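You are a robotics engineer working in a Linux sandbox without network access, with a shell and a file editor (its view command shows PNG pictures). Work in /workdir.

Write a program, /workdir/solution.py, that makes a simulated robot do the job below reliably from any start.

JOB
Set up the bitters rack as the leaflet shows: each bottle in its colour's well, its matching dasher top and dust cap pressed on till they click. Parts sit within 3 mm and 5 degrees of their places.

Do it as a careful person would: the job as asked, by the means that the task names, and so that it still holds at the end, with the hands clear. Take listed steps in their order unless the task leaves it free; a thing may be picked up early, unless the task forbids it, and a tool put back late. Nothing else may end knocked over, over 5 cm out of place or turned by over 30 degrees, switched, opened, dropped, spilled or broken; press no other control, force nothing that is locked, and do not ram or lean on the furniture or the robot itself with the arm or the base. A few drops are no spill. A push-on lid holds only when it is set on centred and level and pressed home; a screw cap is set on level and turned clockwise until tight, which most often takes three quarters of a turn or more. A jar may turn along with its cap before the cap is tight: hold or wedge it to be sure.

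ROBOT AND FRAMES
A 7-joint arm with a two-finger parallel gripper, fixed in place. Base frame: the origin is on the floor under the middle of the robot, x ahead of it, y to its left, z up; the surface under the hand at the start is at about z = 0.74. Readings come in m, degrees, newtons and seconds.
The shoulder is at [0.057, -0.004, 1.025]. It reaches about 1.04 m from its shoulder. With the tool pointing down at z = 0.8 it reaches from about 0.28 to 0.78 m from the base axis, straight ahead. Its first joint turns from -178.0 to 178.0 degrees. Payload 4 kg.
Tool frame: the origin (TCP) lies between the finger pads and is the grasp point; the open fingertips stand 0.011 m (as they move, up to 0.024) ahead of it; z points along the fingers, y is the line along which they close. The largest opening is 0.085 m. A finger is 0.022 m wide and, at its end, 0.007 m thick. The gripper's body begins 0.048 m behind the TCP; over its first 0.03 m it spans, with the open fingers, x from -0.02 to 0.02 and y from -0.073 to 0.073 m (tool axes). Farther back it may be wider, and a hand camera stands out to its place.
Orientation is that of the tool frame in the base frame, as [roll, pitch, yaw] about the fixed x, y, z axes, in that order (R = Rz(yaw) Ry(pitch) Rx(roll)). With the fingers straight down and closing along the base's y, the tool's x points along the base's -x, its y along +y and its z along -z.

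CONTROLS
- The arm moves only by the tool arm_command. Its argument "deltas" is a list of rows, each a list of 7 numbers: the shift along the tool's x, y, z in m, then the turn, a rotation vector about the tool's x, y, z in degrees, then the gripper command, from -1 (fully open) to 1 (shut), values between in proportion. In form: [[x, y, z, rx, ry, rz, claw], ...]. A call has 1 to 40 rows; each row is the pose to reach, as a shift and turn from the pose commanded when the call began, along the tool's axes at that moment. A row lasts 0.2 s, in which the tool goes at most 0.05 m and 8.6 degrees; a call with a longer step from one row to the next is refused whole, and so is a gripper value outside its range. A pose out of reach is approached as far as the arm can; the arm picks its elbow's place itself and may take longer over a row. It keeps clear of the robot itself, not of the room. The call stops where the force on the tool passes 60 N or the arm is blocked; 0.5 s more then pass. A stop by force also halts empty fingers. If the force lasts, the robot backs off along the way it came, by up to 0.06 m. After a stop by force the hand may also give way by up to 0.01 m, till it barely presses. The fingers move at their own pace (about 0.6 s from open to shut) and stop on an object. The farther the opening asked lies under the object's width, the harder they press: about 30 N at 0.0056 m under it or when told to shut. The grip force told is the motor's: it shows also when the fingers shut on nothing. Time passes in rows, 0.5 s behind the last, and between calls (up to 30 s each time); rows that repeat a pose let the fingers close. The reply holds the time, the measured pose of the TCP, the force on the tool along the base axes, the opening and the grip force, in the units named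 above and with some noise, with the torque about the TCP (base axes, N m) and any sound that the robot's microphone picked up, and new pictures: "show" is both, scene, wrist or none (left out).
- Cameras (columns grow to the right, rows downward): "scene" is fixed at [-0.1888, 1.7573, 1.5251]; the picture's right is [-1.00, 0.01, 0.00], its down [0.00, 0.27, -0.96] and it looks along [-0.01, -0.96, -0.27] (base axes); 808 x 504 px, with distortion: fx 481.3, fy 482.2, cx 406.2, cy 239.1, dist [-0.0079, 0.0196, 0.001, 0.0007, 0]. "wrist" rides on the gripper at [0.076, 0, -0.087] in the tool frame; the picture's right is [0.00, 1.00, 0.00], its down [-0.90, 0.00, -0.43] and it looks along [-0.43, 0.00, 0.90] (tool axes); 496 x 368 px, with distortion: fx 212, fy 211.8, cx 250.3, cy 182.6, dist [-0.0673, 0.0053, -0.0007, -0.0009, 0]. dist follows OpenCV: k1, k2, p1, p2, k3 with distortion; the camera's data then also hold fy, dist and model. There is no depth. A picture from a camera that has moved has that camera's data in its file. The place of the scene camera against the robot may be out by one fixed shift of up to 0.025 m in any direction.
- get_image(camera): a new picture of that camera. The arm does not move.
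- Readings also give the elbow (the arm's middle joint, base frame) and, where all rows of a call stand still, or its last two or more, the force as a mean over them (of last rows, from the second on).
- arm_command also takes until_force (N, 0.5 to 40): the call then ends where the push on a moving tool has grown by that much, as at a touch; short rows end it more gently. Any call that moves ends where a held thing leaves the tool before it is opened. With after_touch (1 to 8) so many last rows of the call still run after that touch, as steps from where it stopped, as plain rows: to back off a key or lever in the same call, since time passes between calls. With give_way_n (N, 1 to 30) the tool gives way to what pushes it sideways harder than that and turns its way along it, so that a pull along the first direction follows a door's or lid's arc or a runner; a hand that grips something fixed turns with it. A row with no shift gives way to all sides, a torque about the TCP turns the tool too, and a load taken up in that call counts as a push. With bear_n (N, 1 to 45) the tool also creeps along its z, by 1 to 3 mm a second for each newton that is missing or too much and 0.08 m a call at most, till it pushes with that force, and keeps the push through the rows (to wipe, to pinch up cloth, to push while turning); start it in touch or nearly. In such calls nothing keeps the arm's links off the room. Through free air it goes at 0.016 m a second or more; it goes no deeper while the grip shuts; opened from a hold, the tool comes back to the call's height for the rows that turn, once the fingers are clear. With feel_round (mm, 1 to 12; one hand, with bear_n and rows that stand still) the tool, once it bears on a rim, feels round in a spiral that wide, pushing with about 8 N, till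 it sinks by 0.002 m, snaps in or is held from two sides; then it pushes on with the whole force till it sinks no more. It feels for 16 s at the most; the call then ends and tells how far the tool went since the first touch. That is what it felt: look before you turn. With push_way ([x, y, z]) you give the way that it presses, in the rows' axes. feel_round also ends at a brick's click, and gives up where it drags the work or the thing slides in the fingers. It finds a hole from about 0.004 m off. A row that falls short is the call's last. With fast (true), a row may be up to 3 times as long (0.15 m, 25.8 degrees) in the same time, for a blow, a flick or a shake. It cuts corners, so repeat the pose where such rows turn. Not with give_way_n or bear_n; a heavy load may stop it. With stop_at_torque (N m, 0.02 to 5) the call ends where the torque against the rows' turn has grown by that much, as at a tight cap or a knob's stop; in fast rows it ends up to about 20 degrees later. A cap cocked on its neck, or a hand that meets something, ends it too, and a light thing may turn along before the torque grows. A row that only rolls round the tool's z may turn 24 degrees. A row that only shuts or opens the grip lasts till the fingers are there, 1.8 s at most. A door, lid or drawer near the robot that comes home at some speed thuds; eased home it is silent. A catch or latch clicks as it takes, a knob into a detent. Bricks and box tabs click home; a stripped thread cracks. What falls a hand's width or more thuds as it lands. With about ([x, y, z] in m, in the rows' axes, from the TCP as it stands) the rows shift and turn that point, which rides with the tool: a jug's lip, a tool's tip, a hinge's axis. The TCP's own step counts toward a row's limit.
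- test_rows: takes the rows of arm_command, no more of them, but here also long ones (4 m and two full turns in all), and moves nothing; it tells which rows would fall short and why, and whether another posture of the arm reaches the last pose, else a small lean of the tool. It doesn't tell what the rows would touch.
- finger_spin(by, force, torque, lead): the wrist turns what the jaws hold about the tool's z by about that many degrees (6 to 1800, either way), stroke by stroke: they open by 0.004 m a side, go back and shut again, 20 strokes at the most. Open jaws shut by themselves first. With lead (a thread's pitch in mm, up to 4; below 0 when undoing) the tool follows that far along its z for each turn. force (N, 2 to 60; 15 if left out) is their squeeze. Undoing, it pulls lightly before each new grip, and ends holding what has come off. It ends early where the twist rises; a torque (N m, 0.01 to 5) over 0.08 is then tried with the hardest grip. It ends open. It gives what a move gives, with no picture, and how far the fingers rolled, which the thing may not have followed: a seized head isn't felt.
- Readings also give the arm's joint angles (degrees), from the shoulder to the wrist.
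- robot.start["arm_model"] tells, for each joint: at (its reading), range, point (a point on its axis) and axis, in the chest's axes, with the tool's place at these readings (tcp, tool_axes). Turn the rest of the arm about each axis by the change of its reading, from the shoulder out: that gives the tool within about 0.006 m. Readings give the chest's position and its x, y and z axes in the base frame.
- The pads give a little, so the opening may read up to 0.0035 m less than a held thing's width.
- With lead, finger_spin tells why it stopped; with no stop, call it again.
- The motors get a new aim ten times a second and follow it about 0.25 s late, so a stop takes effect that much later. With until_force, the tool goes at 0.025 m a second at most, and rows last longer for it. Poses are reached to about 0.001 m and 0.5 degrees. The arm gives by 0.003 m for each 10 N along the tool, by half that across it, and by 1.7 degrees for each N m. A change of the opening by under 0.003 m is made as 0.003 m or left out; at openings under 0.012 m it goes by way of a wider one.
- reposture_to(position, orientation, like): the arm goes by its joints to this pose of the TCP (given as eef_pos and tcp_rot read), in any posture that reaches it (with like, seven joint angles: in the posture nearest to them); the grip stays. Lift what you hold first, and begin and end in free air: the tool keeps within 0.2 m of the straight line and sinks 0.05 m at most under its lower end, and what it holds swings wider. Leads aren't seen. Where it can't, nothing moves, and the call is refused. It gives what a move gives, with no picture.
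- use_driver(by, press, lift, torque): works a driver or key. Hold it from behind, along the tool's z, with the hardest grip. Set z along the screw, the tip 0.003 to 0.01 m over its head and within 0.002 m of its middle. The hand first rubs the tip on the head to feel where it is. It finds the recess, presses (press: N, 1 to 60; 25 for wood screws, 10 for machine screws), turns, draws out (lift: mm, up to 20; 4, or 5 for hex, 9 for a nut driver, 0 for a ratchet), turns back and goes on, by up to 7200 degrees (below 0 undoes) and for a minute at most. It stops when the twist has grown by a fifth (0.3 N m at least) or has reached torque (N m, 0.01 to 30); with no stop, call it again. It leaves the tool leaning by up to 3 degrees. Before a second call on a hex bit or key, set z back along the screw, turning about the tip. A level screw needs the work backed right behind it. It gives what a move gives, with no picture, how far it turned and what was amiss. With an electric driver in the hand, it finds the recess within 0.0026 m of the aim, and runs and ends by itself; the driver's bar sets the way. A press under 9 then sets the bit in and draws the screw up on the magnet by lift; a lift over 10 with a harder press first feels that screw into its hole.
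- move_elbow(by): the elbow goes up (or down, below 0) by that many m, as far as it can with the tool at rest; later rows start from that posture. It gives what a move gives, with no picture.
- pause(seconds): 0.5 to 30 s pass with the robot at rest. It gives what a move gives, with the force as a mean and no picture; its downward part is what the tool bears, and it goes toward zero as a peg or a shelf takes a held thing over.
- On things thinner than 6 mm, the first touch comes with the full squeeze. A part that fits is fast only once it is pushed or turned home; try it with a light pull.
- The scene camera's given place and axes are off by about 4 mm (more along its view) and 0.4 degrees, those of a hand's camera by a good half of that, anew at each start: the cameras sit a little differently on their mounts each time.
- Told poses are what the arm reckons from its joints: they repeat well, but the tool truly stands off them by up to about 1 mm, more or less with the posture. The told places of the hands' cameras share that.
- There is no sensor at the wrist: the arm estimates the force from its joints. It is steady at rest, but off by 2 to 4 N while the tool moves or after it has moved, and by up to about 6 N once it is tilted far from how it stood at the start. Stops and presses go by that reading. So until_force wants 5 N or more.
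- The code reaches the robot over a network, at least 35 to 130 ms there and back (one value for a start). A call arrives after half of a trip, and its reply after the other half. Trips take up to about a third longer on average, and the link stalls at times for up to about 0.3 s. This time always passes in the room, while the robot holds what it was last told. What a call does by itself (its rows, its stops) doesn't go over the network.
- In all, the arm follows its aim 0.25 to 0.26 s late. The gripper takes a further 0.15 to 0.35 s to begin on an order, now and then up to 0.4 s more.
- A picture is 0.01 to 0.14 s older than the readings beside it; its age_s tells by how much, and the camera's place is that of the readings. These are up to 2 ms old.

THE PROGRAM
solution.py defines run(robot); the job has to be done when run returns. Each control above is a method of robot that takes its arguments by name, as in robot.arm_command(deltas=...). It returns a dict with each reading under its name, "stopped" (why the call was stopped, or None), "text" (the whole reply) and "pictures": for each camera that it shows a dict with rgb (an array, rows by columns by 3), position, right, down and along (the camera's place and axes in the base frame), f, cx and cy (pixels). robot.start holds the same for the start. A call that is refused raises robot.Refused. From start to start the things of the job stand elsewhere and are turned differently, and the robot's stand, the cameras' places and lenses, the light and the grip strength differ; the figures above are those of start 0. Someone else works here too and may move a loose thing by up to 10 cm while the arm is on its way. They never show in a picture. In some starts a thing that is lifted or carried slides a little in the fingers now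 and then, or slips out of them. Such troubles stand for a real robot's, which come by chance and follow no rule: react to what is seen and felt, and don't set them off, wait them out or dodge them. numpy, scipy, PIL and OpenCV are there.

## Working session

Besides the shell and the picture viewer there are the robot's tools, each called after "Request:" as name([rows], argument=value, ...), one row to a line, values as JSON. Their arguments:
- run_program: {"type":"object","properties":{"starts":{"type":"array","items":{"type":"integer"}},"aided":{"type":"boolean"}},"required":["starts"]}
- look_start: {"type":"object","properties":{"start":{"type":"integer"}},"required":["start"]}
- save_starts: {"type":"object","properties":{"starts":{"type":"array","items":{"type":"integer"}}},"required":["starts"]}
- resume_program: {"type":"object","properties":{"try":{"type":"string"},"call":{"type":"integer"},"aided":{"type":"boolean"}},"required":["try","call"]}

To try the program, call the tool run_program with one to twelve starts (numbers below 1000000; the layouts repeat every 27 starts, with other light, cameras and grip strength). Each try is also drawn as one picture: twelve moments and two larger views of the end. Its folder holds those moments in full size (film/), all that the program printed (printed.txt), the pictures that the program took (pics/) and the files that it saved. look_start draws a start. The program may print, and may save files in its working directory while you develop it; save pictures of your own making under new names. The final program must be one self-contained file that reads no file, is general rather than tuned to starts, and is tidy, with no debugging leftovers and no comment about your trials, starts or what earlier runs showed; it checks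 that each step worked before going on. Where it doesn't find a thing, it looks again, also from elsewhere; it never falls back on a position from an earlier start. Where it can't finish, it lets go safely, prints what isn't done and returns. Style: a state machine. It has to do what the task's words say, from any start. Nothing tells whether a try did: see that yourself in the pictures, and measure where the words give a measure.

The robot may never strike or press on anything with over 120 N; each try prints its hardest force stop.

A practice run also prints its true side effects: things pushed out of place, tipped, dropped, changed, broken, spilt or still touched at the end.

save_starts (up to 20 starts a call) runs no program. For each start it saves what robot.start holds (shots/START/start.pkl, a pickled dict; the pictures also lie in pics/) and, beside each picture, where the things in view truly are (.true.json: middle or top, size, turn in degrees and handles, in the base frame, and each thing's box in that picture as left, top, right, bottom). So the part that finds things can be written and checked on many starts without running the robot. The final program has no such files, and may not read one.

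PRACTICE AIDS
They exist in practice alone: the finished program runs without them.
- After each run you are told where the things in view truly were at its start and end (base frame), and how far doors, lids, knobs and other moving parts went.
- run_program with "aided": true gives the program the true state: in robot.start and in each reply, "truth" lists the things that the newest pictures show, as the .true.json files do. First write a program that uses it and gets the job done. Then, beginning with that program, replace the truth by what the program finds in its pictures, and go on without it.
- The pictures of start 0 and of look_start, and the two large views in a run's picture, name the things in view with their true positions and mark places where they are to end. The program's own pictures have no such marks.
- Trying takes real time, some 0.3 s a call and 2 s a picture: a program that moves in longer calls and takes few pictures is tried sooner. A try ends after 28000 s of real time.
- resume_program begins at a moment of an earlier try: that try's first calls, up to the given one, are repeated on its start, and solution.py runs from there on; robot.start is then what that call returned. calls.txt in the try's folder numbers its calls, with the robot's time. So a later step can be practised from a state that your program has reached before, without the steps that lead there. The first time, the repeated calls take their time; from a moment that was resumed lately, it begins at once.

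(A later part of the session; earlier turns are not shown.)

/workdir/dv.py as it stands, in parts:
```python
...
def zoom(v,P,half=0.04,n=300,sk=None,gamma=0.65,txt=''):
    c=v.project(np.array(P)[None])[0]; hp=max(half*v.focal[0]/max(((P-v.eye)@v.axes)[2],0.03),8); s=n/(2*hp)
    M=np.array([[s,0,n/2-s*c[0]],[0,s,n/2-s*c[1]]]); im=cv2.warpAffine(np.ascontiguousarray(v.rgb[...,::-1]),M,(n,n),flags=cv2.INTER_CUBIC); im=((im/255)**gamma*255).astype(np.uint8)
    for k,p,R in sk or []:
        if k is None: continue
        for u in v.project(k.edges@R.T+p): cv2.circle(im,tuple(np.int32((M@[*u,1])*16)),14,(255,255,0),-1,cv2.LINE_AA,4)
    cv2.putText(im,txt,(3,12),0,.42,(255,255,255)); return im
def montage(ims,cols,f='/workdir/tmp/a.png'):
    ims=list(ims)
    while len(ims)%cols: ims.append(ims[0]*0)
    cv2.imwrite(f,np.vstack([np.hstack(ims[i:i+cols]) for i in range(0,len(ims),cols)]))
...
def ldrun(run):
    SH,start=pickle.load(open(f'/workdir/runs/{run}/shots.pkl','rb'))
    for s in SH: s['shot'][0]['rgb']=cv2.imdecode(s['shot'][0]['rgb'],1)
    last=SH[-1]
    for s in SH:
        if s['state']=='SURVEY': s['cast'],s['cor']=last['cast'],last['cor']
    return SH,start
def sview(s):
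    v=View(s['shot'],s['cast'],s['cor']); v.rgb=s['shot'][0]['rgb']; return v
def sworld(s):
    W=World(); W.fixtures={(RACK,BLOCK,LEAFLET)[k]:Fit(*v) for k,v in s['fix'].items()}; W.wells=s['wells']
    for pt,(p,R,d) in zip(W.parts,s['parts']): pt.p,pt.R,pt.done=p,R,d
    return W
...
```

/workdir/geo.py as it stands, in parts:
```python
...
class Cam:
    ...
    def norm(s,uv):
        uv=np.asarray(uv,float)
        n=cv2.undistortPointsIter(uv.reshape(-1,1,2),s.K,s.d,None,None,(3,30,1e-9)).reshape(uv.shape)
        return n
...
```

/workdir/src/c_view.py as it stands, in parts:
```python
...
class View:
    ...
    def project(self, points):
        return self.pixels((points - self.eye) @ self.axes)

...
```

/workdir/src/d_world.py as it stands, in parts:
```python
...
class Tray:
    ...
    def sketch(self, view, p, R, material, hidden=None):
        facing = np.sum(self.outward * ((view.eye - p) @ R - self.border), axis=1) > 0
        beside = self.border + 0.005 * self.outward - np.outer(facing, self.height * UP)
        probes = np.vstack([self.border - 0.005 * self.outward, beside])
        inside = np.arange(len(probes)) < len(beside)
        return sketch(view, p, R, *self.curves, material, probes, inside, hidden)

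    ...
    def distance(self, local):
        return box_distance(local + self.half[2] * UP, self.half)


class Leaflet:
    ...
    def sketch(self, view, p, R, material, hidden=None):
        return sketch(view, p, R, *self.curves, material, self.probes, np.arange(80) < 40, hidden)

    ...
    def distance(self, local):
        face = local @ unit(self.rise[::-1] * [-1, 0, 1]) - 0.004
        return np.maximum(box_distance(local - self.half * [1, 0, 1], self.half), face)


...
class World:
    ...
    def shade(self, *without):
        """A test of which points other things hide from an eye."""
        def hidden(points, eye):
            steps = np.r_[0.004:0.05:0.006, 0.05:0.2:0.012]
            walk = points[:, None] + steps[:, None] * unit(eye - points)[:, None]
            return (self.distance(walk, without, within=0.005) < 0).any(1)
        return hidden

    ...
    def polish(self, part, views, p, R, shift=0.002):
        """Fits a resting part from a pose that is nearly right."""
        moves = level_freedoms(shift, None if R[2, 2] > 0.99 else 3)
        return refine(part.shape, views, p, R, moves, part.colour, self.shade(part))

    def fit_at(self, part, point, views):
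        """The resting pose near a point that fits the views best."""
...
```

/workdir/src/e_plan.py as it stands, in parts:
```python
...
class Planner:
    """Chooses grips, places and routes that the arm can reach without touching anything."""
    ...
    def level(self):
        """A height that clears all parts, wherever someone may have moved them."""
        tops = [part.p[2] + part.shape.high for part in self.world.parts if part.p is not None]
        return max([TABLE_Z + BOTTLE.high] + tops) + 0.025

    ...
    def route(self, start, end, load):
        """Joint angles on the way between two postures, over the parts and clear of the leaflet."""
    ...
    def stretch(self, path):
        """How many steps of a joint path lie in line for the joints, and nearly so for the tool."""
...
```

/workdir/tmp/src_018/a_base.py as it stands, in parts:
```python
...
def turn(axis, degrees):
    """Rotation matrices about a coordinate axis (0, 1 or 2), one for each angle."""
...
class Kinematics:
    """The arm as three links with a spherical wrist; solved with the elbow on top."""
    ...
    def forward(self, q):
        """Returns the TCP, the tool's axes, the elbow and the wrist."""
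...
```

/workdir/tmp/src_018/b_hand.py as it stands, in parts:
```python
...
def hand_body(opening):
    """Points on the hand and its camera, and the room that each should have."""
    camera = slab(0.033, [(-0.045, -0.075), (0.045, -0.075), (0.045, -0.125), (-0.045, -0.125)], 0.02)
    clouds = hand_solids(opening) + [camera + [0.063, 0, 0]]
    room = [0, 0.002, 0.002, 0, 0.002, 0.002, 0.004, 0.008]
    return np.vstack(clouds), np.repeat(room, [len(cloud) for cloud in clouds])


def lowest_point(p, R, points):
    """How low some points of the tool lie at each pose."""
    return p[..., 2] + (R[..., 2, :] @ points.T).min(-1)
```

```bash
cd /workdir; cat devlog.py stress.py ev.sh lg.sh dv.py sh_raw.py ed.py mk.sh
```

```text
# ======================= development logging (not part of the final program)
import pickle as _pk, time as _tm, traceback as _tb
_L=open('log.txt','w'); _SH=[]; _ST={'state':None}
def _log(*a): print(*a,file=_L); _L.flush()
def _r(v,n=4): return None if v is None else np.round(v,n).tolist()
_NM={'bottle':('bitters bottle',0.064),'dasher top':('dasher top',0.004),'dust cap':('dust cap',0.015)}
def _err(job,shape,p,R):
    T=[t for t in _ST.get('truth') or [] if t['name']==_NM[shape.name][0]]
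    if not T: return ''
    c=p+_NM[shape.name][1]*R[:,2]; t=min(T,key=lambda t:np.linalg.norm(c-t['centre']))
    return f"err{_r((c-t['centre'])*1e3,1)} tilt {angle_between(R[:,2],UP):.1f}/{t['tilt']}"
_read=Arm.read
def _read2(self,reply,aim=None):
    try: _read(self,reply,aim)
    finally:
        if reply.get('truth'): _ST['truth']=reply['truth']
        _ST['n']=_ST.get('n',-1)+1
        extra={k:v for k,v in reply.items() if k not in('stopped','text','time_s','eef_pos','tcp_rot','wrist_force','mean force','wrist_torque','width','finger_force','joint angles','elbow','chest position','chest axes','pictures','arm_model','truth') and not k.startswith('joints allow') and not k.startswith('stopped in')}
        _log(f"    #{_ST['n']} t{reply['time_s']} p{_r(self.p)} w{self.width} F{_r(reply['wrist_force'],1)} q{np.round(self.q).astype(int).tolist()}",('STOP:'+self.stopped[15:50]) if self.stopped else '',extra or '')
        if self.stopped and 'changed by' not in self.stopped and 'left the' not in self.stopped: _ST['ev'].append(f"STOP {self.stopped[15:50]}@{_ST['n']}")
        if 'thud' in str(reply.get('heard')): _ST['ev'].append(f"thud@{_ST['n']}")
        if aim is not None: _CM.append((aim,self.p,self.R,bool(self.stopped),_ST['state']))
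Arm.read=_read2
_CM=[]
_swing=Arm.swing
def _swing2(self,q):
    ok=_swing(self,q)
    if not ok: _log('  SWING REFUSED',_r(q,0)); _ST['ev'].append(f"refused@{_ST['n']}")
    return ok
Arm.swing=_swing2
_shoot=Job.shoot
def _shoot2(self):
    s=_shoot(self); pic=dict(s[0]); pic['rgb']=cv2.imencode('.png',pic['rgb'])[1]
    pl=self.plan
    _SH.append(dict(n=_ST['n'],state=_ST['state'],shot=(pic,*s[1:]),truth=self.arm.reply.get('truth'),cast=self.cast,cor=self.correction,holding=self.arm.holding,
       parts=[(p.p,p.R,p.done) for p in self.world.parts],fix={(RACK,BLOCK,LEAFLET).index(m):(f.p,f.R) for m,f in self.world.fixtures.items()},wells=self.world.wells,
       plan=pl and (self.world.parts.index(pl.part),pl.contact,pl.grip_p,pl.grip_R,pl.hold.width)))
    _log(f'  shot {len(_SH)-1}'); return s
Job.shoot=_shoot2
_refine=refine
def refine(model,views,p,R,moves,material,hidden=None,pivot=None,pull=0.0,passes=(1.0,0.3),rounds=8):
    f=_refine(model,views,p,R,moves,material,hidden,pivot,pull,passes,rounds)
    if _ST['state'] in('ALIGN','VERIFY','INSPECT'):
        _log(f"  fit {getattr(model,'name','tray')} d{_r((f.p-p)*1e3,1)} a{angle_between(f.R[:,2],R[:,2]):.1f} e{f.edges:.2f} m{f.material:.2f}",_err(None,model,f.p,f.R) if hasattr(model,'name') else '')
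    return f
_mg=Job.measure_grip
def _mg2(self,view):
    ok=_mg(self,view); _log('  grip',ok,_err(None,self.plan.part.shape,*self.held_pose())); return ok
Job.measure_grip=_mg2
_obs=World.observe
def _obs2(self,part,view):
    p,R=part.p,part.R; ok=_obs(self,part,view); _log(f"  observe {ok} d{_r((part.p-p)*1e3,1)} a{angle_between(part.axis,R[:,2]):.1f}",_err(None,part.shape,part.p,part.R)); return ok
World.observe=_obs2
_lose=Part.lose
def _lose2(self,trace): _log('  LOSE',self,_r(trace,3)); _ST['ev'].append(f"lose {self} in {_ST['state']}"); _lose(self,trace)
Part.lose=_lose2; _ST['ev']=[]
_step=Job.step
def _step2(self,state):
    _ST['state']=state.name; t0=_tm.process_time(); pl=self.plan
    _log(f"{state.name} {pl.part if pl and state.name not in('CHOOSE','SEARCH') else ''}")
    nxt=_step(self,state); pl=self.plan
    if state.name in('SURVEY','SEARCH'):
        _log('  cor',_r(self.correction),self.world.wells,{type(m).__name__:(_r(f.p,3),round(float(bearing(f.R[:,0])),1)) for m,f in self.world.fixtures.items()})
        for p in self.world.parts: _log('  ',p,_r(p.p,3),None if p.p is None else _r(p.axis,2))
    if nxt.name=='APPROACH':
        _log(f"  plan {pl.part} cost {pl.cost:.1f} beta {np.degrees(np.arctan2(pl.grip_R[2,0],-pl.grip_R[2,2])):.0f} w {pl.hold.width} open {pl.opening:.3f} spot {_r(pl.spot,3)}")
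        if pl.spot is not None: _ST['ev'].append(f'aside {pl.part}')
    ok={'SURVEY':'CHOOSE','CHOOSE':'APPROACH INSPECT','APPROACH':'GRASP','GRASP':'CARRY','CARRY':'ALIGN SET_DOWN','ALIGN':'INSERT','INSERT':'RELEASE','RELEASE':'PRESS VERIFY','PRESS':'VERIFY','VERIFY':'CHOOSE','INSPECT':'FINISH','FINISH':'DONE','SEARCH':'CHOOSE','RECOVER':'CHOOSE','SET_DOWN':'CHOOSE'}
    if nxt.name not in ok.get(state.name,''): _ST['ev'].append(f"{state.name}>{nxt.name}@{_ST['n']}")
    if state.name=='VERIFY' and not pl.part.done: _ST['ev'].append(f"notdone {pl.part}@{_ST['n']}")
    _log(f"  cpu {_tm.process_time()-t0:.1f}")
    return nxt
Job.step=_step2
_run=run
def run(robot):
    try: _run(robot)
    except Exception: print(_tb.format_exc()[-900:])
    finally:
        _pk.dump((_SH,{k:v for k,v in robot.start.items() if k not in('pictures',)}),open('shots.pkl','wb')); _pk.dump(_CM,open('cmd.pkl','wb')); print(f"cpu {_tm.process_time():.0f}",'; '.join(_ST['ev'])[:1100])

# ======================= practice only: drops parts on purpose
_RND=np.random.default_rng(); _DROPPED=set(); _PD={'bottle':0.12,'dasher top':0.2,'dust cap':0.25}
def _maybe(arm):
    job=_ST.get('job')
    if job and arm.holding and _ST['state']=='CARRY' and job.plan.part not in _DROPPED and _RND.random()<_PD[job.plan.part.shape.name]:
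        _DROPPED.add(job.plan.part); _ST['ev'].append(f"DROP@{_ST['n']}"); arm.holding=False; arm.grip(arm.width+0.012); raise Slip
_line=Arm.line
def _line3(self,*a,**k): _line(self,*a,**k); _maybe(self)
Arm.line=_line3
_sw3=Arm.swing
def _swing3(self,q):
    ok=_sw3(self,q); _maybe(self); return ok
Arm.swing=_swing3
_init=Job.__init__
def _init3(self,robot): _init(self,robot); _ST['job']=self
Job.__init__=_init3
# ev.sh run from to pattern
awk "/#$2 /,/#$3 /" runs/$1/log.txt | grep "^[A-Z]\|plan\|LOSE\|^   $4 [\[N]\|shot\|observe\|STOP" | grep -v "^CHOOSE\|^RECOVER\|changed by\|changed b" | sed 's/^ *//; s/, /,/g; s/ dasher top//; s/ dust cap//; s/ bottle//; s/observe/obs/; s/spot None//' | cut -c1-90 | tr '\n' '|' | cut -c1-${5:-2500}; echo
# lg.sh run from to
awk "/#$2 /,/#$3 /" /workdir/runs/$1/log.txt | grep -v "^  cpu\|^   [a-z]\|^  cor" | sed 's/^ *//; s/, /,/g' | cut -c1-${4:-135}
import glob,pickle,os,time,sys
exec(''.join(open(f).read() for f in sorted(glob.glob('/workdir/src/*.py'))))
np.set_printoptions(precision=4,suppress=True,linewidth=200)
def shot(o): return (o['pictures']['wrist'],np.array(o['eef_pos']),Rotation.from_euler('xyz',o['tcp_rot'],degrees=True).as_matrix(),o['width'])
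def ld(f): o=pickle.load(open(f,'rb')); return o.get('o',o)
def mkview(o,cast,cor):
    v=View(shot(o),cast,cor); v.rgb=o['pictures']['wrist']['rgb']; v.truth=o.get('truth'); return v
_x=np.load('/workdir/runs/005_start7/cal.npy'); COR7=np.r_[CAMERA_AXES@_x[:3],CAMERA_AXES@np.degrees(_x[3:])]; CAST7=np.float32([-0.02,0.04])
def zoom(v,P,half=0.04,n=300,sk=None,gamma=0.65,txt=''):
    c=v.project(np.array(P)[None])[0]; hp=max(half*v.focal[0]/max(((P-v.eye)@v.axes)[2],0.03),8); s=n/(2*hp)
    M=np.array([[s,0,n/2-s*c[0]],[0,s,n/2-s*c[1]]]); im=cv2.warpAffine(np.ascontiguousarray(v.rgb[...,::-1]),M,(n,n),flags=cv2.INTER_CUBIC); im=((im/255)**gamma*255).astype(np.uint8)
    for k,p,R in sk or []:
        if k is None: continue
        for u in v.project(k.edges@R.T+p): cv2.circle(im,tuple(np.int32((M@[*u,1])*16)),14,(255,255,0),-1,cv2.LINE_AA,4)
    cv2.putText(im,txt,(3,12),0,.42,(255,255,255)); return im
def montage(ims,cols,f='/workdir/tmp/a.png'):
    ims=list(ims)
    while len(ims)%cols: ims.append(ims[0]*0)
    cv2.imwrite(f,np.vstack([np.hstack(ims[i:i+cols]) for i in range(0,len(ims),cols)]))
def ldworld(s):
    fx,wells,parts,table,bare=pickle.load(open(f'/workdir/tmp/world{s}.pkl','rb')); W=World(); W.fixtures={(RACK,BLOCK,LEAFLET)[k]:Fit(*v) for k,v in fx.items()}; W.wells=wells; W.table=table; W.bare=bare
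    for pt,(p,R) in zip(W.parts,parts): pt.p,pt.R=p,R
    return W
def ldrun(run):
    SH,start=pickle.load(open(f'/workdir/runs/{run}/shots.pkl','rb'))
    for s in SH: s['shot'][0]['rgb']=cv2.imdecode(s['shot'][0]['rgb'],1)
    last=SH[-1]
    for s in SH:
        if s['state']=='SURVEY': s['cast'],s['cor']=last['cast'],last['cor']
    return SH,start
def sview(s):
    v=View(s['shot'],s['cast'],s['cor']); v.rgb=s['shot'][0]['rgb']; return v
def sworld(s):
    W=World(); W.fixtures={(RACK,BLOCK,LEAFLET)[k]:Fit(*v) for k,v in s['fix'].items()}; W.wells=s['wells']
    for pt,(p,R,d) in zip(W.parts,s['parts']): pt.p,pt.R,pt.done=p,R,d
    return W
def splan(s,W):
    i,c,gp,gR,w=s['plan']; return Plan(W.parts[i],Hold((),w,0,0),c,gp,gR,0)
from dv import *
ims=[]; C={}
for a in sys.argv[1:]:
    run,i=a.split(':'); SH=C.get(run) or ldrun(run)[0]; C[run]=SH; s=SH[int(i)]; v=sview(s); W=sworld(s)
    im=np.ascontiguousarray(((v.rgb[...,::-1]/255)**0.7*255).astype(np.uint8))
    for pt in W.parts:
        if pt.p is not None:
            k=pt.shape.sketch(v,pt.p,pt.R,pt.colour)
            if k is not None:
                for u in v.project(k.edges[::2]@pt.R.T+pt.p): cv2.circle(im,tuple(np.int32(u*16)),8,(255,255,0),-1,cv2.LINE_AA,4)
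    cv2.putText(im,a+' '+s['state'],(3,12),0,.45,(255,255,255)); ims.append(im)
montage(ims,2)
def sub(f,*pairs):
    f='/workdir/src/'+f; s=open(f).read()
    for a,b in pairs:
        assert s.count(a)==1,(f,a,s.count(a)); s=s.replace(a,b)
    open(f,'w').write(s)
def between(f,a,b,new):
    f='/workdir/src/'+f; s=open(f).read(); i=s.index(a); j=s.index(b,i) if b else len(s)
    open(f,'w').write(s[:i]+new+s[j:])
cd /workdir; cat src/*.py devlog.py > solution.py; python3 -c "import ast;ast.parse(open('solution.py').read())"
```

```bash
cd /workdir; ls runs | tail -9; ls runs/024_start16; sh lg.sh 024_start16 370 388 150
```

```text
023_start9
024_start1
024_start10
024_start12
024_start16
024_start22
024_start25
024_start5
024_start7
calls.txt
cmd.pkl
film
film.png
log.txt
pics
printed.txt
shots.pkl
solution.py
#370 t844.4 p[0.6169,-0.1299,0.943] w0.0257 F[-0.4,-0.1,-1.2] q[-42,66,-4,123,57,-102,10]  
shot 87
fit dasher top d[0.1,-0.0,-0.1] a3.1 e0.69 m0.58 err[-0.3,0.8,-1.1] tilt 3.2/0
fit dasher top d[-0.0,-0.0,-0.1] a3.1 e0.69 m0.58 err[-0.3,0.8,-1.0] tilt 3.2/0
grip True err[-0.1,0.9,-1.0] tilt 3.2/0
fit bottle d[-0.8,-0.2,0.0] a0.0 e0.73 m0.00 err[0.0,0.9,0.0] tilt 0.0/0
INSERT yellow dasher top
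#371 t847.2 p[0.6165,-0.1296,0.9122] w0.0257 F[0.4,0.2,-0.7] q[-42,68,-3,122,57,-100,10]  
#372 t849.4 p[0.617,-0.1298,0.8883] w0.0257 F[-1.0,1.1,1.9] q[-42,72,-3,120,58,-102,12] STOP:8: the force on the tool changed by 
RELEASE yellow dasher top
#373 t850.6 p[0.6167,-0.1298,0.8872] w0.05 F[-0.9,1.2,-1.3] q[-42,72,-3,120,58,-102,12]  
PRESS yellow dasher top
#374 t851.8 p[0.6084,-0.1316,0.9095] w0.05 F[-1.8,1.5,-1.9] q[-43,69,-3,122,58,-101,12]  
#375 t853.0 p[0.6085,-0.1316,0.9095] w0.0133 F[-1.7,1.5,-1.8] q[-43,69,-3,122,58,-101,12]  
#376 t855.1 p[0.6085,-0.1319,0.8986] w0.0133 F[-1.9,1.0,1.8] q[-46,72,-6,121,60,-100,14] STOP:7: the force on the tool changed by {'heard': 'snap'}
#377 t856.1 p[0.6086,-0.1322,0.9088] w0.0133 F[-0.2,0.7,-1.0] q[-46,69,-6,122,60,-98,14]  
#378 t857.5 p[0.6086,-0.1322,0.909] w0.05 F[-0.2,0.5,-1.1] q[-46,69,-6,122,60,-98,14]  
VERIFY yellow dasher top
#379 t858.7 p[0.6169,-0.1289,0.9285] w0.05 F[-0.5,1.1,-1.2] q[-45,66,-8,123,58,-96,12]  
#380 t859.5 p[0.6169,-0.129,0.9284] w0.05 F[-0.5,1.1,-1.2] q[-45,66,-8,123,58,-97,12]  
shot 88
fit dasher top d[-1.5,-0.5,0.0] a0.0 e0.57 m0.80 err[-1.0,0.5,0.0] tilt 0.0/0
CHOOSE 
plan purple dust cap cost 0.4 beta 0 w 0.016 open 0.040 spot None
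APPROACH purple dust cap
#381 t864.2 p[0.617,-0.1283,0.9891] w0.05 F[0.5,1.6,-1.5] q[-46,56,-9,126,56,-93,7]  
#382 t865.4 p[0.6172,-0.1287,0.9892] w0.0399 F[0.8,0.5,-1.6] q[-46,56,-9,126,56,-92,7]  
#383 t869.6 p[0.619,-0.2336,0.9514] w0.0399 F[-0.7,-2.7,-1.1] q[-37,29,-8,121,33,-27,55] STOP:e tool passed its limit at 72 N (th {'heard': 'pop','sto
#384 t875.6 p[0.5594,-0.2969,0.9614] w0.0399 F[-1.2,1.4,-2.0] q[-32,41,-2,63,2,76,135]  {'stops so far': '1,the hardest at 72 N'}
#385 t876.6 p[0.5594,-0.297,0.9615] w0.0399 F[-1.3,1.3,-1.9] q[-32,41,-2,63,2,76,135]  {'stops so far': '1,the hardest at 72 N'}
#386 t877.4 p[0.5595,-0.2969,0.9615] w0.0399 F[-1.1,1.3,-2.0] q[-32,41,-2,63,2,76,135]  {'stops so far': '1,the hardest at 72 N'}
shot 89
observe True d[-0.3,1.4,0.0] a0.0 err[-0.5,0.5,0.0] tilt 0.0/0
#387 t883.7 p[0.5595,-0.2954,0.8351] w0.0399 F[-1.4,0.6,0.2] q[-31,48,-1,74,2,59,134]  {'stops so far': '1,the hardest at 72 N'}
#388 t884.5 p[0.5596,-0.2955,0.8354] w0.0399 F[-1.3,0.6,0.4] q[-31,48,-1,74,2,59,134]  {'stops so far': '1,the hardest at 72 N'}
```

```bash
cd /workdir; grep -n "^38[2-5]\b" runs/024_start16/calls.txt | cut -c1-700; grep "#383 " runs/024_start16/log.txt | cut -c1-500; cat runs/024_start16/printed.txt | tail -20 | cut -c1-600; ls runs/024_start16/film | head -20
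```

```text
382:382 865.4 s arm_command
383:383 869.6 s reposture_to
384:384 875.6 s reposture_to
385:385 876.6 s arm_command
    #383 t869.6 p[0.619, -0.2336, 0.9514] w0.0399 F[-0.7, -2.7, -1.1] q[-37, 29, -8, 121, 33, -27, 55] STOP:e tool passed its limit at 72 N (th {'heard': 'pop', 'stops so far': '1, the hardest at 72 N'}
The rack is set up.
cpu 275 DROP@36; thud@37; CARRY>RECOVER@37; lose orange bottle in RECOVER; CHOOSE>SEARCH@39; DROP@52; CARRY>RECOVER@53; lose yellow bottle in RECOVER; CHOOSE>SEARCH@55; DROP@118; thud@119; CARRY>RECOVER@119; lose green bottle in RECOVER; CHOOSE>SEARCH@121; DROP@139; CARRY>RECOVER@140; lose purple bottle in RECOVER; CHOOSE>SEARCH@142; APPROACH>VERIFY@157; APPROACH>CHOOSE@163; ALIGN>CARRY@195; DROP@240; thud@241; CARRY>RECOVER@241; lose orange dasher top in RECOVER; CHOOSE>SEARCH@243; DROP@255; thud@256; CARRY>RECOVER@256; lose purple dasher top in RECOVER; CHOOSE>SEARCH@258; DROP@270; thud@271;
00_0s.png
01_35s.png
02_87s.png
03_131s.png
04_179s.png
05_271s.png
06_341s.png
07_472s.png
08_591s.png
09_816s.png
10_954s.png
11_1117s.png
```

```bash
cd /workdir; cat > t34.py <<'E'
from dv import *
SH,start=ldrun('024_start16')
s=SH[88]; W=sworld(s); kin=Kinematics(start); P=Planner(kin,W)
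for pt in W.parts: print(pt,None if pt.p is None else pt.p.round(3),pt.done)
q0=np.array([-46,56,-9,126,56,-92,7.]); q1=np.array([-32,41,-2,63,2,76,135.])
load=hand_body(0.04)[0]
path=P.route(q0,q1,load); print(P.level())
p,R=kin.forward(path)[:2]
for i in range(len(path)): print(i,path[i].round(0),p[i].round(3),round(float(lowest_point(p[i],R[i],load)),3),round(float(W.distance(p[i]+load@R[i].T).min()),3))
print(P.stretch(path))
q=np.array([-37,29,-8,121,33,-27,55.]); p,R=kin.forward(q)[:2]; print(p,lowest_point(p,R,load),W.distance(p+load@R.T).min())
E
python3 t34.py
```

```text
purple bottle [ 0.631 -0.201  0.75 ] True
purple dasher top [ 0.63  -0.201  0.884] True
purple dust cap [ 0.56  -0.297  0.762] False
yellow bottle [ 0.631 -0.126  0.75 ] True
yellow dasher top [ 0.631 -0.126  0.884] False
yellow dust cap [ 0.555 -0.44   0.762] False
green bottle [ 0.63  -0.053  0.75 ] True
green dasher top [ 0.63  -0.053  0.884] True
green dust cap [ 0.557 -0.392  0.762] False
orange bottle [0.628 0.021 0.75 ] True
orange dasher top [0.628 0.022 0.884] True
orange dust cap [ 0.56  -0.343  0.762] False
0.9390000000000001
0 [-46.  56.  -9. 126.  56. -92.   7.] [ 0.619 -0.136  0.987] 0.938 0.059
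1 [-45.  53.  -9. 125.  54. -85.  12.] [ 0.629 -0.144  0.974] 0.928 0.041
2 [-45.  50.  -8. 125.  52. -77.  18.] [ 0.636 -0.156  0.963] 0.922 0.028
3 [-44.  47.  -8. 124.  49. -70.  23.] [ 0.64  -0.171  0.954] 0.918 0.023
4 [-44.  44.  -8. 124.  47. -63.  28.] [ 0.64  -0.188  0.947] 0.915 0.022
5 [-43.  40.  -8. 123.  45. -55.  34.] [ 0.638 -0.206  0.943] 0.91 0.007
6 [-42.  37.  -7. 123.  42. -48.  39.] [ 0.632 -0.225  0.941] 0.907 0.003
7 [-42.  34.  -7. 122.  40. -40.  44.] [ 0.622 -0.243  0.942] 0.906 0.014
8 [-41.  31.  -7. 122.  38. -33.  50.] [ 0.61  -0.26   0.945] 0.908 0.037
9 [-41.  28.  -6. 121.  36. -26.  55.] [ 0.595 -0.275  0.95 ] 0.913 0.058
10 [-40.  25.  -6. 121.  34. -18.  60.] [ 0.577 -0.288  0.957] 0.92 0.06
11 [-40.  22.  -6. 120.  31. -11.  66.] [ 0.557 -0.298  0.964] 0.929 0.06
12 [-39.  18.  -6. 120.  29.  -4.  71.] [ 0.534 -0.304  0.973] 0.937 0.06
13 [-38.  20.  -5. 115.  27.   3.  76.] [ 0.537 -0.323  0.967] 0.931 0.06
14 [-38.  22.  -5. 110.  24.  10.  82.] [ 0.539 -0.338  0.962] 0.926 0.06
15 [-37.  24.  -5. 105.  22.  16.  87.] [ 0.54  -0.349  0.957] 0.922 0.06
16 [-37.  26.  -4. 101.  20.  23.  92.] [ 0.542 -0.356  0.953] 0.919 0.06
17 [-36.  28.  -4.  96.  18.  30.  98.] [ 0.543 -0.36   0.95 ] 0.917 0.06
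18 [-36.  30.  -4.  91.  16.  36. 103.] [ 0.544 -0.36   0.948] 0.915 0.06
19 [-35.  32.  -3.  87.  13.  43. 108.] [ 0.546 -0.357  0.946] 0.915 0.06
20 [-34.  34.  -3.  82.  11.  49. 114.] [ 0.548 -0.351  0.945] 0.916 0.06
21 [-34.  35.  -3.  77.   9.  56. 119.] [ 0.55  -0.342  0.946] 0.919 0.06
22 [-33.  37.  -3.  72.   6.  63. 124.] [ 0.552 -0.331  0.948] 0.922 0.06
23 [-33.  39.  -2.  68.   4.  69. 130.] [ 0.554 -0.318  0.952] 0.928 0.06
24 [-32.  41.  -2.  63.   2.  76. 135.] [ 0.556 -0.303  0.957] 0.934 0.06
12
[ 0.6218 -0.2297  0.9484] 0.911556371443621 0.007797433470263912
```

```bash
cd /workdir; cat t20.py | head -30; cat > t35.py <<'E'
from dv import *
for run,i in (('024_start25',29),('024_start22',56),('024_start5',51)):
    SH,start=ldrun(run); s=SH[i]; W=sworld(s); v=sview(s); pt=W.parts[s['plan'][0]]
    T=min((t for t in s['truth'] if t['name']=='bitters bottle'),key=lambda t:np.linalg.norm(pt.middle-t['centre'])); print(run,pt,T)
    for f in (W.polish(pt,[v],pt.p,pt.R),W.fit_at(pt,pt.middle,[v])):
        k=pt.shape.sketch(v,f.p,f.R,pt.colour,W.shade(pt)); print('  ',f.p,f.R[:,2],round(f.edges,2),round(f.material,2),round(f.score,2),k.seen)
E
python3 t35.py
```

```text
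from dv import *
NM={'bottle':('bitters bottle',0.064),'dasher top':('dasher top',0.004),'dust cap':('dust cap',0.015)}
def tr(s,shape,p,R):
    T=[t for t in s['truth'] or [] if t['name']==NM[shape.name][0]]
    if not T: return None
    c=p+NM[shape.name][1]*R[:,2]; t=min(T,key=lambda t:np.linalg.norm(c-t['centre']))
    return (c-t['centre'],t) if np.linalg.norm(c-t['centre'])<0.03 else None
if __name__=='__main__':
  D=[]
  for run in sorted(glob.glob('runs/01[23]_*')):
    SH,_=ldrun(run[5:]); prev=None; out=[]
    for i,s in enumerate(SH):
        if s['state']=='ALIGN' and prev!='ALIGN':
            W=sworld(s); pl=splan(s,W); _,tp,tR,_=s['shot']; p,R=pl.part_at(tp,tR); e=tr(s,pl.part.shape,p,R)
            if e: out.append(f"{pl.part.shape.name[-3:]}{np.round(e[0]@tR*1e3).astype(int).tolist()}t{e[1]['tilt']}".replace(' ','')); D.append((run[5:],i,s))
        prev=s['state']
    print(run[5:],' '.join(out))
  pickle.dump(D,open('tmp/align.pkl','wb'))
024_start25 orange bottle {'name': 'bitters bottle', 'centre': [0.677, 0.347, 0.764], 'size': [0.047, 0.047, 0.128], 'yaw': 168.0, 'tilt': 90, 'foot_top_z': [0.74, 0.787]}
   [0.6631 0.2832 0.7634] [0.2094 0.9778 0.    ] 0.52 0.86 0.78 [1.    0.939]
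   [0.6817 0.3703 0.7634] [-0.208  -0.9781  0.    ] 0.57 0.81 0.82 [0.8433 0.9412]
024_start22 green bottle {'name': 'bitters bottle', 'centre': [0.912, -0.004, 0.764], 'size': [0.047, 0.047, 0.128], 'yaw': -136.0, 'tilt': 90, 'foot_top_z': [0.731, 0.796]}
   [0.8675 0.0419 0.7634] [ 0.6962 -0.7178  0.    ] 0.56 0.63 0.75 [0.8153 0.6966]
   [ 0.9273 -0.0205  0.7634] [-0.6881  0.7256  0.    ] 0.57 0.66 0.77 [0.5186 0.6517]
024_start5 purple bottle {'name': 'bitters bottle', 'centre': [0.588, 0.085, 0.764], 'size': [0.047, 0.047, 0.128], 'yaw': 7.0, 'tilt': 90, 'foot_top_z': [0.738, 0.789]}
   [0.5811 0.1487 0.7634] [ 0.1132 -0.9936  0.    ] 0.52 0.86 0.78 [1.     0.9315]
   [0.5913 0.0602 0.7634] [-0.1145  0.9934  0.    ] 0.57 0.78 0.8 [1.     0.9333]
```

```bash
cd /workdir; cat > t35.py <<'E'
from dv import *
ims=[]
for run,i in (('024_start25',29),('024_start22',56),('024_start5',51)):
    SH,start=ldrun(run); s=SH[i]; W=sworld(s); v=sview(s); pt=W.parts[s['plan'][0]]
    ims.append(zoom(v,pt.middle,0.1,330))
    for f in (W.polish(pt,[v],pt.p,pt.R),W.fit_at(pt,pt.middle,[v])):
        k=pt.shape.sketch(v,f.p,f.R,pt.colour,W.shade(pt)); ims.append(zoom(v,pt.middle,0.1,330,[(k,f.p,f.R)]))
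montage(ims,3)
E
python3 t35.py
```

```text
(no output)
```

View /workdir/tmp/a.png

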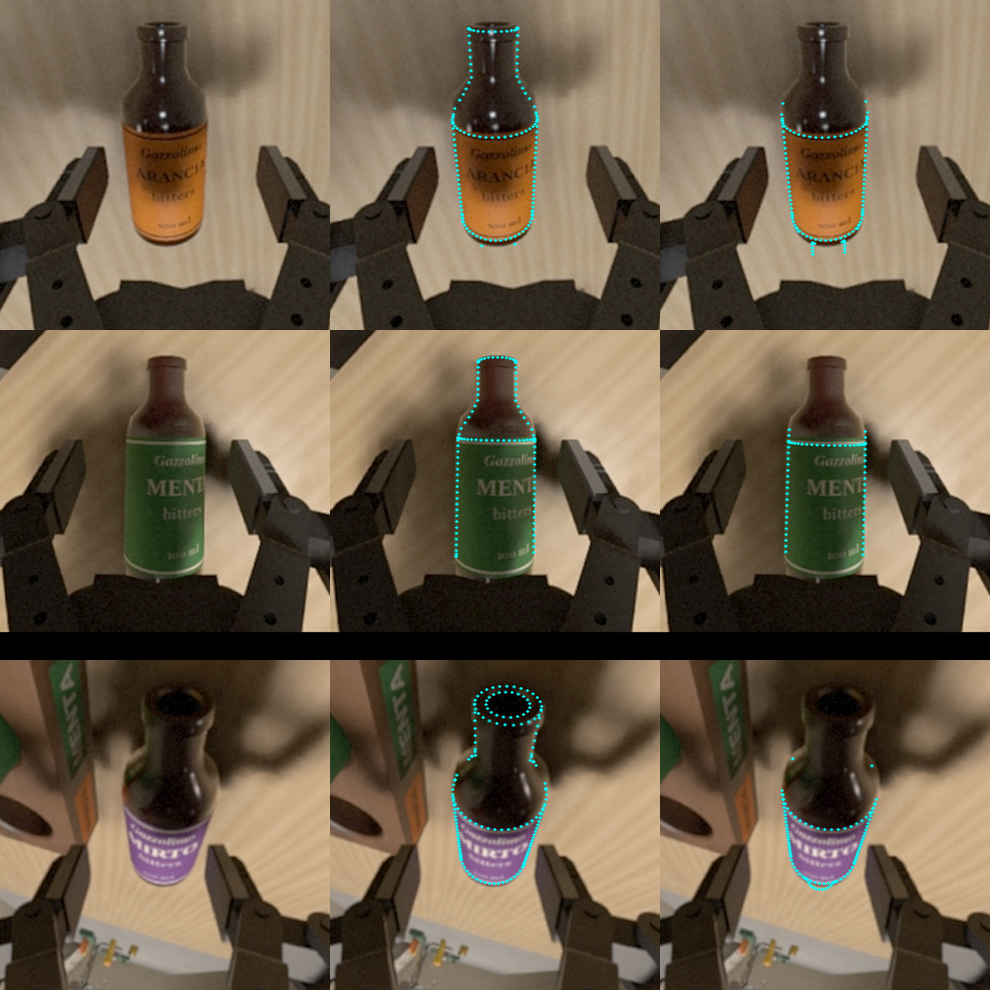

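```bash
cd /workdir; cat > t36.py <<'E'
from dv import *
D=[]
for run in sorted(glob.glob('runs/02[0-4]_*')+glob.glob('runs/01[5-9]_*')):
    try: SH,_=ldrun(run[5:])
    except Exception as e: continue
    for i,s in enumerate(SH):
        if s['state']=='APPROACH' and s['plan'] and s['plan'][0]%3==2:
            p,R,_=s['parts'][s['plan'][0]]
            if p is not None and abs(R[2,2])<0.5 and SH[i-1]['state']=='APPROACH' and s['shot'][1][2]<0.86: D.append((run[5:],i,s))
pickle.dump(D,open('tmp/lycap.pkl','wb')); print(len(D))
ims=[]
for k,(run,i,s) in enumerate(D[:48]):
    W=sworld(s); v=sview(s); pt=W.parts[s['plan'][0]]
    a=W.polish(pt,[v],pt.p,pt.R); F=a.R@turn(0,180); b=W.polish(pt,[v],a.p+0.03*a.R[:,2],F)
    up=v.project((a.p+0.03*a.R[:,2])[None])[0]-v.project(a.p[None])[0]
    ims.append(zoom(v,pt.middle,0.024,140,txt=f"{k} {'^' if up[1]<0 else 'v'}{a.edges:.2f} {b.edges:.2f}"))
    print(k,run[1:].replace('start',''),i,end=' | ')
montage(ims,8)
E
python3 t36.py
```

```text
15
0 22_44 69 | 1 23_12 119 | 2 23_12 124 | 3 23_14 74 | 4 23_14 78 | 5 24_1 79 | 6 24_1 83 | 7 24_1 87 | 8 24_1 91 | 9 24_1 95 | 10 24_1 99 | 11 24_1 103 | 12 24_10 95 | 13 24_22 126 | 14 24_22 137 | 
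```

View /workdir/tmp/a.png

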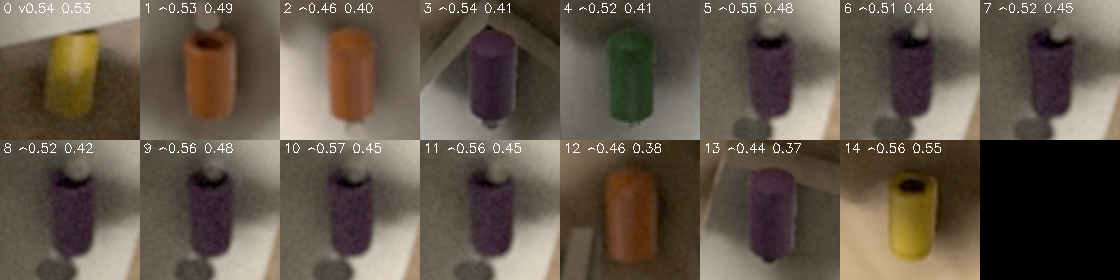

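```bash
cd /workdir; for s in 10 25 5; do echo "== $s"; grep -n "^  LOSE\|^  plan\|^  observe\|^RECOVER\|^SET_DOWN" runs/024_start$s/log.txt | tail -42 | sed 's/^[0-9]*: *//; s/ dasher top/T/; s/ dust cap/C/; s/ bottle/B/; s/observe/o/; s/, /,/g; s/spot None//; s/ tilt.*//' | tr '\n' '|' | cut -c1-2300; echo; done
```

```text
== 10
o True d[0.3,-1.0,0.0] a1.9 err[0.2,-0.3,0.0]|SET_DOWN greenT|plan greenT cost 1.4 beta 70 w 0.026 open 0.050 |o True d[-0.1,-0.5,0.0] a0.9 err[0.2,0.3,0.0]|o True d[-0.5,-0.1,0.0] a2.0 err[-0.3,0.1,0.0]|plan yellowC cost 0.4 beta 0 w 0.016 open 0.040 |o True d[-1.9,1.1,0.0] a0.0 err[-0.2,0.5,0.0]|o True d[0.2,-0.5,0.0] a0.0 err[-0.0,0.0,0.0]|plan greenC cost 0.5 beta 0 w 0.016 open 0.040 |o True d[-2.3,-0.0,0.0] a0.0 err[-1.0,0.5,0.0]|o True d[0.3,-0.6,0.0] a0.0 err[-0.7,-0.1,0.0]|RECOVER greenC|LOSE greenC [0.518,-0.383,0.979]|plan orangeC cost 0.5 beta 0 w 0.016 open 0.040 |o True d[-1.9,0.7,0.0] a0.0 err[-0.4,0.6,0.0]|o True d[-0.1,-0.3,0.0] a0.0 err[-0.5,0.3,0.0]|RECOVER orangeC|LOSE orangeC [0.519,-0.335,0.978]|plan purpleC cost 0.5 beta 0 w 0.016 open 0.040 |o True d[-0.7,1.8,0.0] a0.0 err[0.5,0.7,0.0]|o True d[-0.7,-0.2,0.0] a0.0 err[-0.3,0.5,0.0]|RECOVER purpleC|LOSE purpleC [0.521,-0.287,0.979]|plan greenC cost 0.5 beta 0 w 0.016 open 0.040 |o True d[0.5,0.3,0.0] a0.0 err[0.6,0.6,0.0]|o True d[-0.6,0.1,0.0] a0.0 err[-0.0,0.7,0.0]|plan purpleC cost 0.5 beta 0 w 0.016 open 0.040 |o True d[-0.2,0.1,0.0] a0.0 err[-0.1,0.6,0.0]|o True d[-0.4,-0.1,0.0] a0.0 err[-0.5,0.5,0.0]|plan orangeC cost 4.1 beta 80 w 0.016 open 0.030 |o True d[-15.3,-24.8,0.0] a179.3 err[0.4,0.2,0.0]|plan orangeC cost 5.7 beta 90 w 0.016 open 0.024 |o True d[15.1,24.7,0.0] a177.7 err[-1.1,-0.1,0.0]|plan orangeC cost 4.1 beta 80 w 0.016 open 0.030 |o True d[-14.9,-24.6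,0.0] a178.0 err[0.8,0.2,0.0]|plan orangeC cost 5.7 beta 90 w 0.016 open 0.024 |o True d[14.5,24.7,0.0] a179.4 err[-1.2,-0.2,0.0]|plan orangeC cost 4.1 beta 80 w 0.016 open 0.030 |o True d[-14.4,-24.9,0.0] a178.4 err[0.6,0.1,0.0]|plan orangeC cost 5.7 beta 90 w 0.016 open 0.024 |o True d[-0.5,2.1,0.0] a1.5 err[0.5,2.0,0.0]|o True d[0.2,-0.6,0.0] a1.1 err[0.5,1.5,0.0]|

== 25
o True d[-13.4,-0.5,0.0] a5.7 err[0.0,1.2,-0.6]|o True d[0.4,-1.1,0.0] a0.2 err[0.2,0.1,-0.6]|plan greenT cost 1.5 beta 90 w 0.026 open 0.050 |o True d[-0.5,-0.4,0.0] a1.4 err[-0.4,0.2,0.0]|o True d[-0.2,-0.5,0.0] a1.2 err[-0.6,-0.4,0.0]|RECOVER greenT|LOSE greenT [0.668,0.007,0.954]|plan greenT cost 0.0 beta 70 w 0.026 open 0.050 |o True d[-0.0,-0.0,0.0] a0.0 err[-0.5,0.5,-1.0]|o True d[0.2,0.2,0.0] a0.0 err[-0.3,0.7,-1.0]|plan purpleT cost 1.3 beta 80 w 0.026 open 0.050 |o True d[-1.7,0.1,0.0] a1.5 err[-1.6,0.3,0.0]|o True d[0.8,0.8,0.0] a1.5 err[-0.7,1.1,0.0]|plan yellowT cost 1.0 beta 70 w 0.026 open 0.050 |o True d[0.4,-0.2,0.0] a2.4 err[-0.0,0.2,0.0]|o False d[0.0,0.0,0.0] a0.0 err[-13.0,-95.8,0.0]|LOSE yellowT [0.36,-0.36,0.753]|plan yellowT cost 3.0 beta 60 w 0.026 open 0.040 |o True d[1.3,-4.7,7.7] a66.0 err[-3.5,-59.9,-122.0]|plan yellowT cost 8.1 beta 60 w 0.008 open 0.022 spot [0.52,-0.1,0.762]|o True d[1.9,4.8,0.0] a0.0 err[-1.6,-55.1,-122.0]|o True d[2.1,3.6,-7.7] a66.0 err[-1.3,-54.7,-132.1]|plan yellowT cost 7.4 beta 50 w 0.008 open 0.032 spot [0.52,-0.1,0.754]|o True d[-0.6,-2.3,0.0] a4.8 err[-2.2,-56.8,-132.1]|o True d[-10.8,-3.2,0.0] a106.4 err[-106.3,-117.0,0.9]|plan yellowT cost 6.0 beta -90 w 0.012 open 0.036 spot [0.52,-0.1,0.754]|o True d[10.6,3.0,0.0] a98.9 err[-1.8,-57.3,-132.1]|plan yellowT cost 7.0 beta 60 w 0.008 open 0.032 spot [0.52,-0.1,0.754]|o True d[0.8,1.4,0.0] a0.6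 err[-1.1,-55.9,-132.1]|o True d[1.3,-4.3,0.0] a102.1 err[-93.6,-116.7,0.9]|plan purpleC cost 0.4 beta 0 w 0.016 open 0.040 |o True d[-1.2,1.1,0.0] a0.0 err[-0.8,0.2,0.0]|o True d[0.1,-0.9,0.0] a0.0 err[-0.7,-0.6,0.0]|RECOVER purpleC|LOSE purpleC [0.583,-0.268,0.972]|plan greenC cost 0.5 beta 0 w 0.016 open 0.040 |o True d[-1.9,1.5,0.0] a0.0 err[-1.0,0.2,0.0]|o True d[0.1,-0.8,0.0] a0.0 err[-0.9,-0.7,0.0]|plan purpleC cost 0.4 beta 0 w 0.016 open 0.040 |o True d[0.2,-0.0,0.0] a0.0 err[-0.8,0.2,0.0]|o True d[-0.3,-0.6,0.0] a0.0 err[-1.2,-0.3,0.0]|LOSE yellowT [0.681,-0.208,0.754]|

== 5
plan purpleB cost 5.0 beta 60 w 0.0468 open 0.055 |o True d[-0.4,-0.1,0.0] a0.5 err[0.9,-0.8,-0.6]|o True d[10.8,-87.3,0.0] a179.9 err[-4.2,38.9,-0.6]|plan purpleB cost 1.9 beta -20 w 0.0236 open 0.048 |o True d[-10.7,87.2,0.0] a179.6 err[0.6,-1.0,-0.6]|plan purpleB cost 5.0 beta 60 w 0.0468 open 0.055 |o True d[-0.2,-0.0,0.0] a0.3 err[0.8,-1.0,-0.6]|o True d[10.4,-87.3,0.0] a179.5 err[-4.1,38.8,-0.6]|plan purpleB cost 1.9 beta -20 w 0.0236 open 0.048 |o True d[-9.9,87.5,0.0] a179.9 err[0.9,-0.9,-0.6]|plan purpleB cost 5.0 beta 60 w 0.0468 open 0.055 |o True d[-0.3,-0.1,0.0] a0.2 err[0.8,-0.9,-0.6]|o True d[10.5,-86.6,0.0] a179.9 err[-4.2,39.6,-0.6]|plan purpleB cost 1.9 beta -20 w 0.0236 open 0.048 |o True d[-10.1,86.9,0.0] a179.8 err[1.0,-0.6,-0.6]|LOSE orangeB [0.86,0.202,0.74]|LOSE orangeB [0.86,0.203,0.74]|LOSE orangeB [0.86,0.203,0.74]|plan greenT cost 0.7 beta 70 w 0.026 open 0.050 |o True d[-0.4,-0.7,0.0] a1.5 err[0.2,-0.6,0.0]|o True d[0.1,-0.3,0.0] a2.4 err[0.5,-0.9,0.0]|RECOVER greenT|LOSE greenT [0.676,0.064,0.952]|plan yellowT cost 0.8 beta 70 w 0.026 open 0.050 |o True d[-1.6,0.4,0.0] a1.3 err[-0.9,-0.8,0.0]|o True d[1.0,0.4,0.0] a2.6 err[0.2,-0.6,0.0]|RECOVER yellowT|LOSE yellowT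 [0.669,-0.034,0.952]|plan yellowT cost 0.0 beta 70 w 0.026 open 0.050 |o True d[0.4,0.0,0.0] a0.0 err[-0.9,-0.1,-1.0]|o True d[0.2,-0.0,0.0] a0.0 err[-0.7,-0.2,-1.0]|LOSE greenT [1.002,0.068,0.754]|LOSE greenT [1.001,0.068,0.754]|LOSE greenT [1.0,0.068,0.754]|plan yellowC cost 0.4 beta 0 w 0.016 open 0.040 |o True d[-1.3,0.4,0.0] a0.0 err[-0.3,-0.5,0.0]|o True d[0.1,0.2,0.0] a0.0 err[-0.2,-0.3,0.0]|RECOVER yellowC|LOSE yellowC [0.59,-0.372,0.972]|plan yellowC cost 0.4 beta 0 w 0.016 open 0.040 |o True d[-2.1,0.9,0.0] a0.0 err[-0.4,-0.3,0.0]|o True d[-0.2,-0.1,0.0] a0.0 err[-0.6,-0.3,0.0]|
```

```bash
cd /workdir; grep -n "^  shot\|^  LOSE yellow dasher\|^  plan yellow dasher\|^SEARCH\|^   yellow dasher" runs/024_start25/log.txt | grep -A22 -B3 "0.36, -0.36" | sed 's/^[0-9]*. *//' | tr '\n' '|'
```

```text
shot 37|shot 38|shot 39|plan yellow dasher top cost 4.4 beta 90 w 0.026 open 0.034 spot [0.36, -0.36, 0.753]|shot 40|shot 41|LOSE yellow dasher top [0.698, -0.454, 0.81]|SEARCH |shot 42|yellow dasher top [0.679, -0.452, 0.753] [-0.01, -1.0, 0.0]|plan yellow dasher top cost 2.6 beta 90 w 0.026 open 0.050 spot [0.36, -0.36, 0.753]|shot 43|shot 44|shot 45|SEARCH |shot 46|yellow dasher top [0.36, -0.36, 0.753] [0.49, -0.87, 0.0]|shot 47|shot 48|shot 49|shot 50|shot 51|shot 52|SEARCH |shot 53|yellow dasher top [0.36, -0.36, 0.753] [0.49, -0.87, 0.0]|shot 54|shot 55|shot 56|shot 57|shot 58|shot 59|shot 60|plan yellow dasher top cost 1.0 beta 70 w 0.026 open 0.050 spot None|shot 61|shot 62|LOSE yellow dasher top [0.36, -0.36, 0.753]|SEARCH |shot 63|yellow dasher top [0.674, -0.206, 0.754] [-0.3, -0.86, 0.41]|plan yellow dasher top cost 3.0 beta 60 w 0.026 open 0.040 spot None|shot 64|plan yellow dasher top cost 8.1 beta 60 w 0.008 open 0.022 spot [0.52, -0.1, 0.762]|shot 65|shot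 66|plan yellow dasher top cost 7.4 beta 50 w 0.008 open 0.032 spot [0.52, -0.1, 0.754]|shot 67|shot 68|plan yellow dasher top cost 6.0 beta -90 w 0.012 open 0.036 spot [0.52, -0.1, 0.754]|shot 69|plan yellow dasher top cost 7.0 beta 60 w 0.008 open 0.032 spot [0.52, -0.1, 0.754]|shot 70|shot 71|shot 72|shot 73|SEARCH |shot 74|yellow dasher top [0.681, -0.208, 0.754] [0.91, 0.03, 0.41]|shot 75|
```

```bash
cd /workdir; python3 sh_raw.py 024_start25:61 024_start25:62 024_start25:63 024_start25:66
```

```text
(no output)
```

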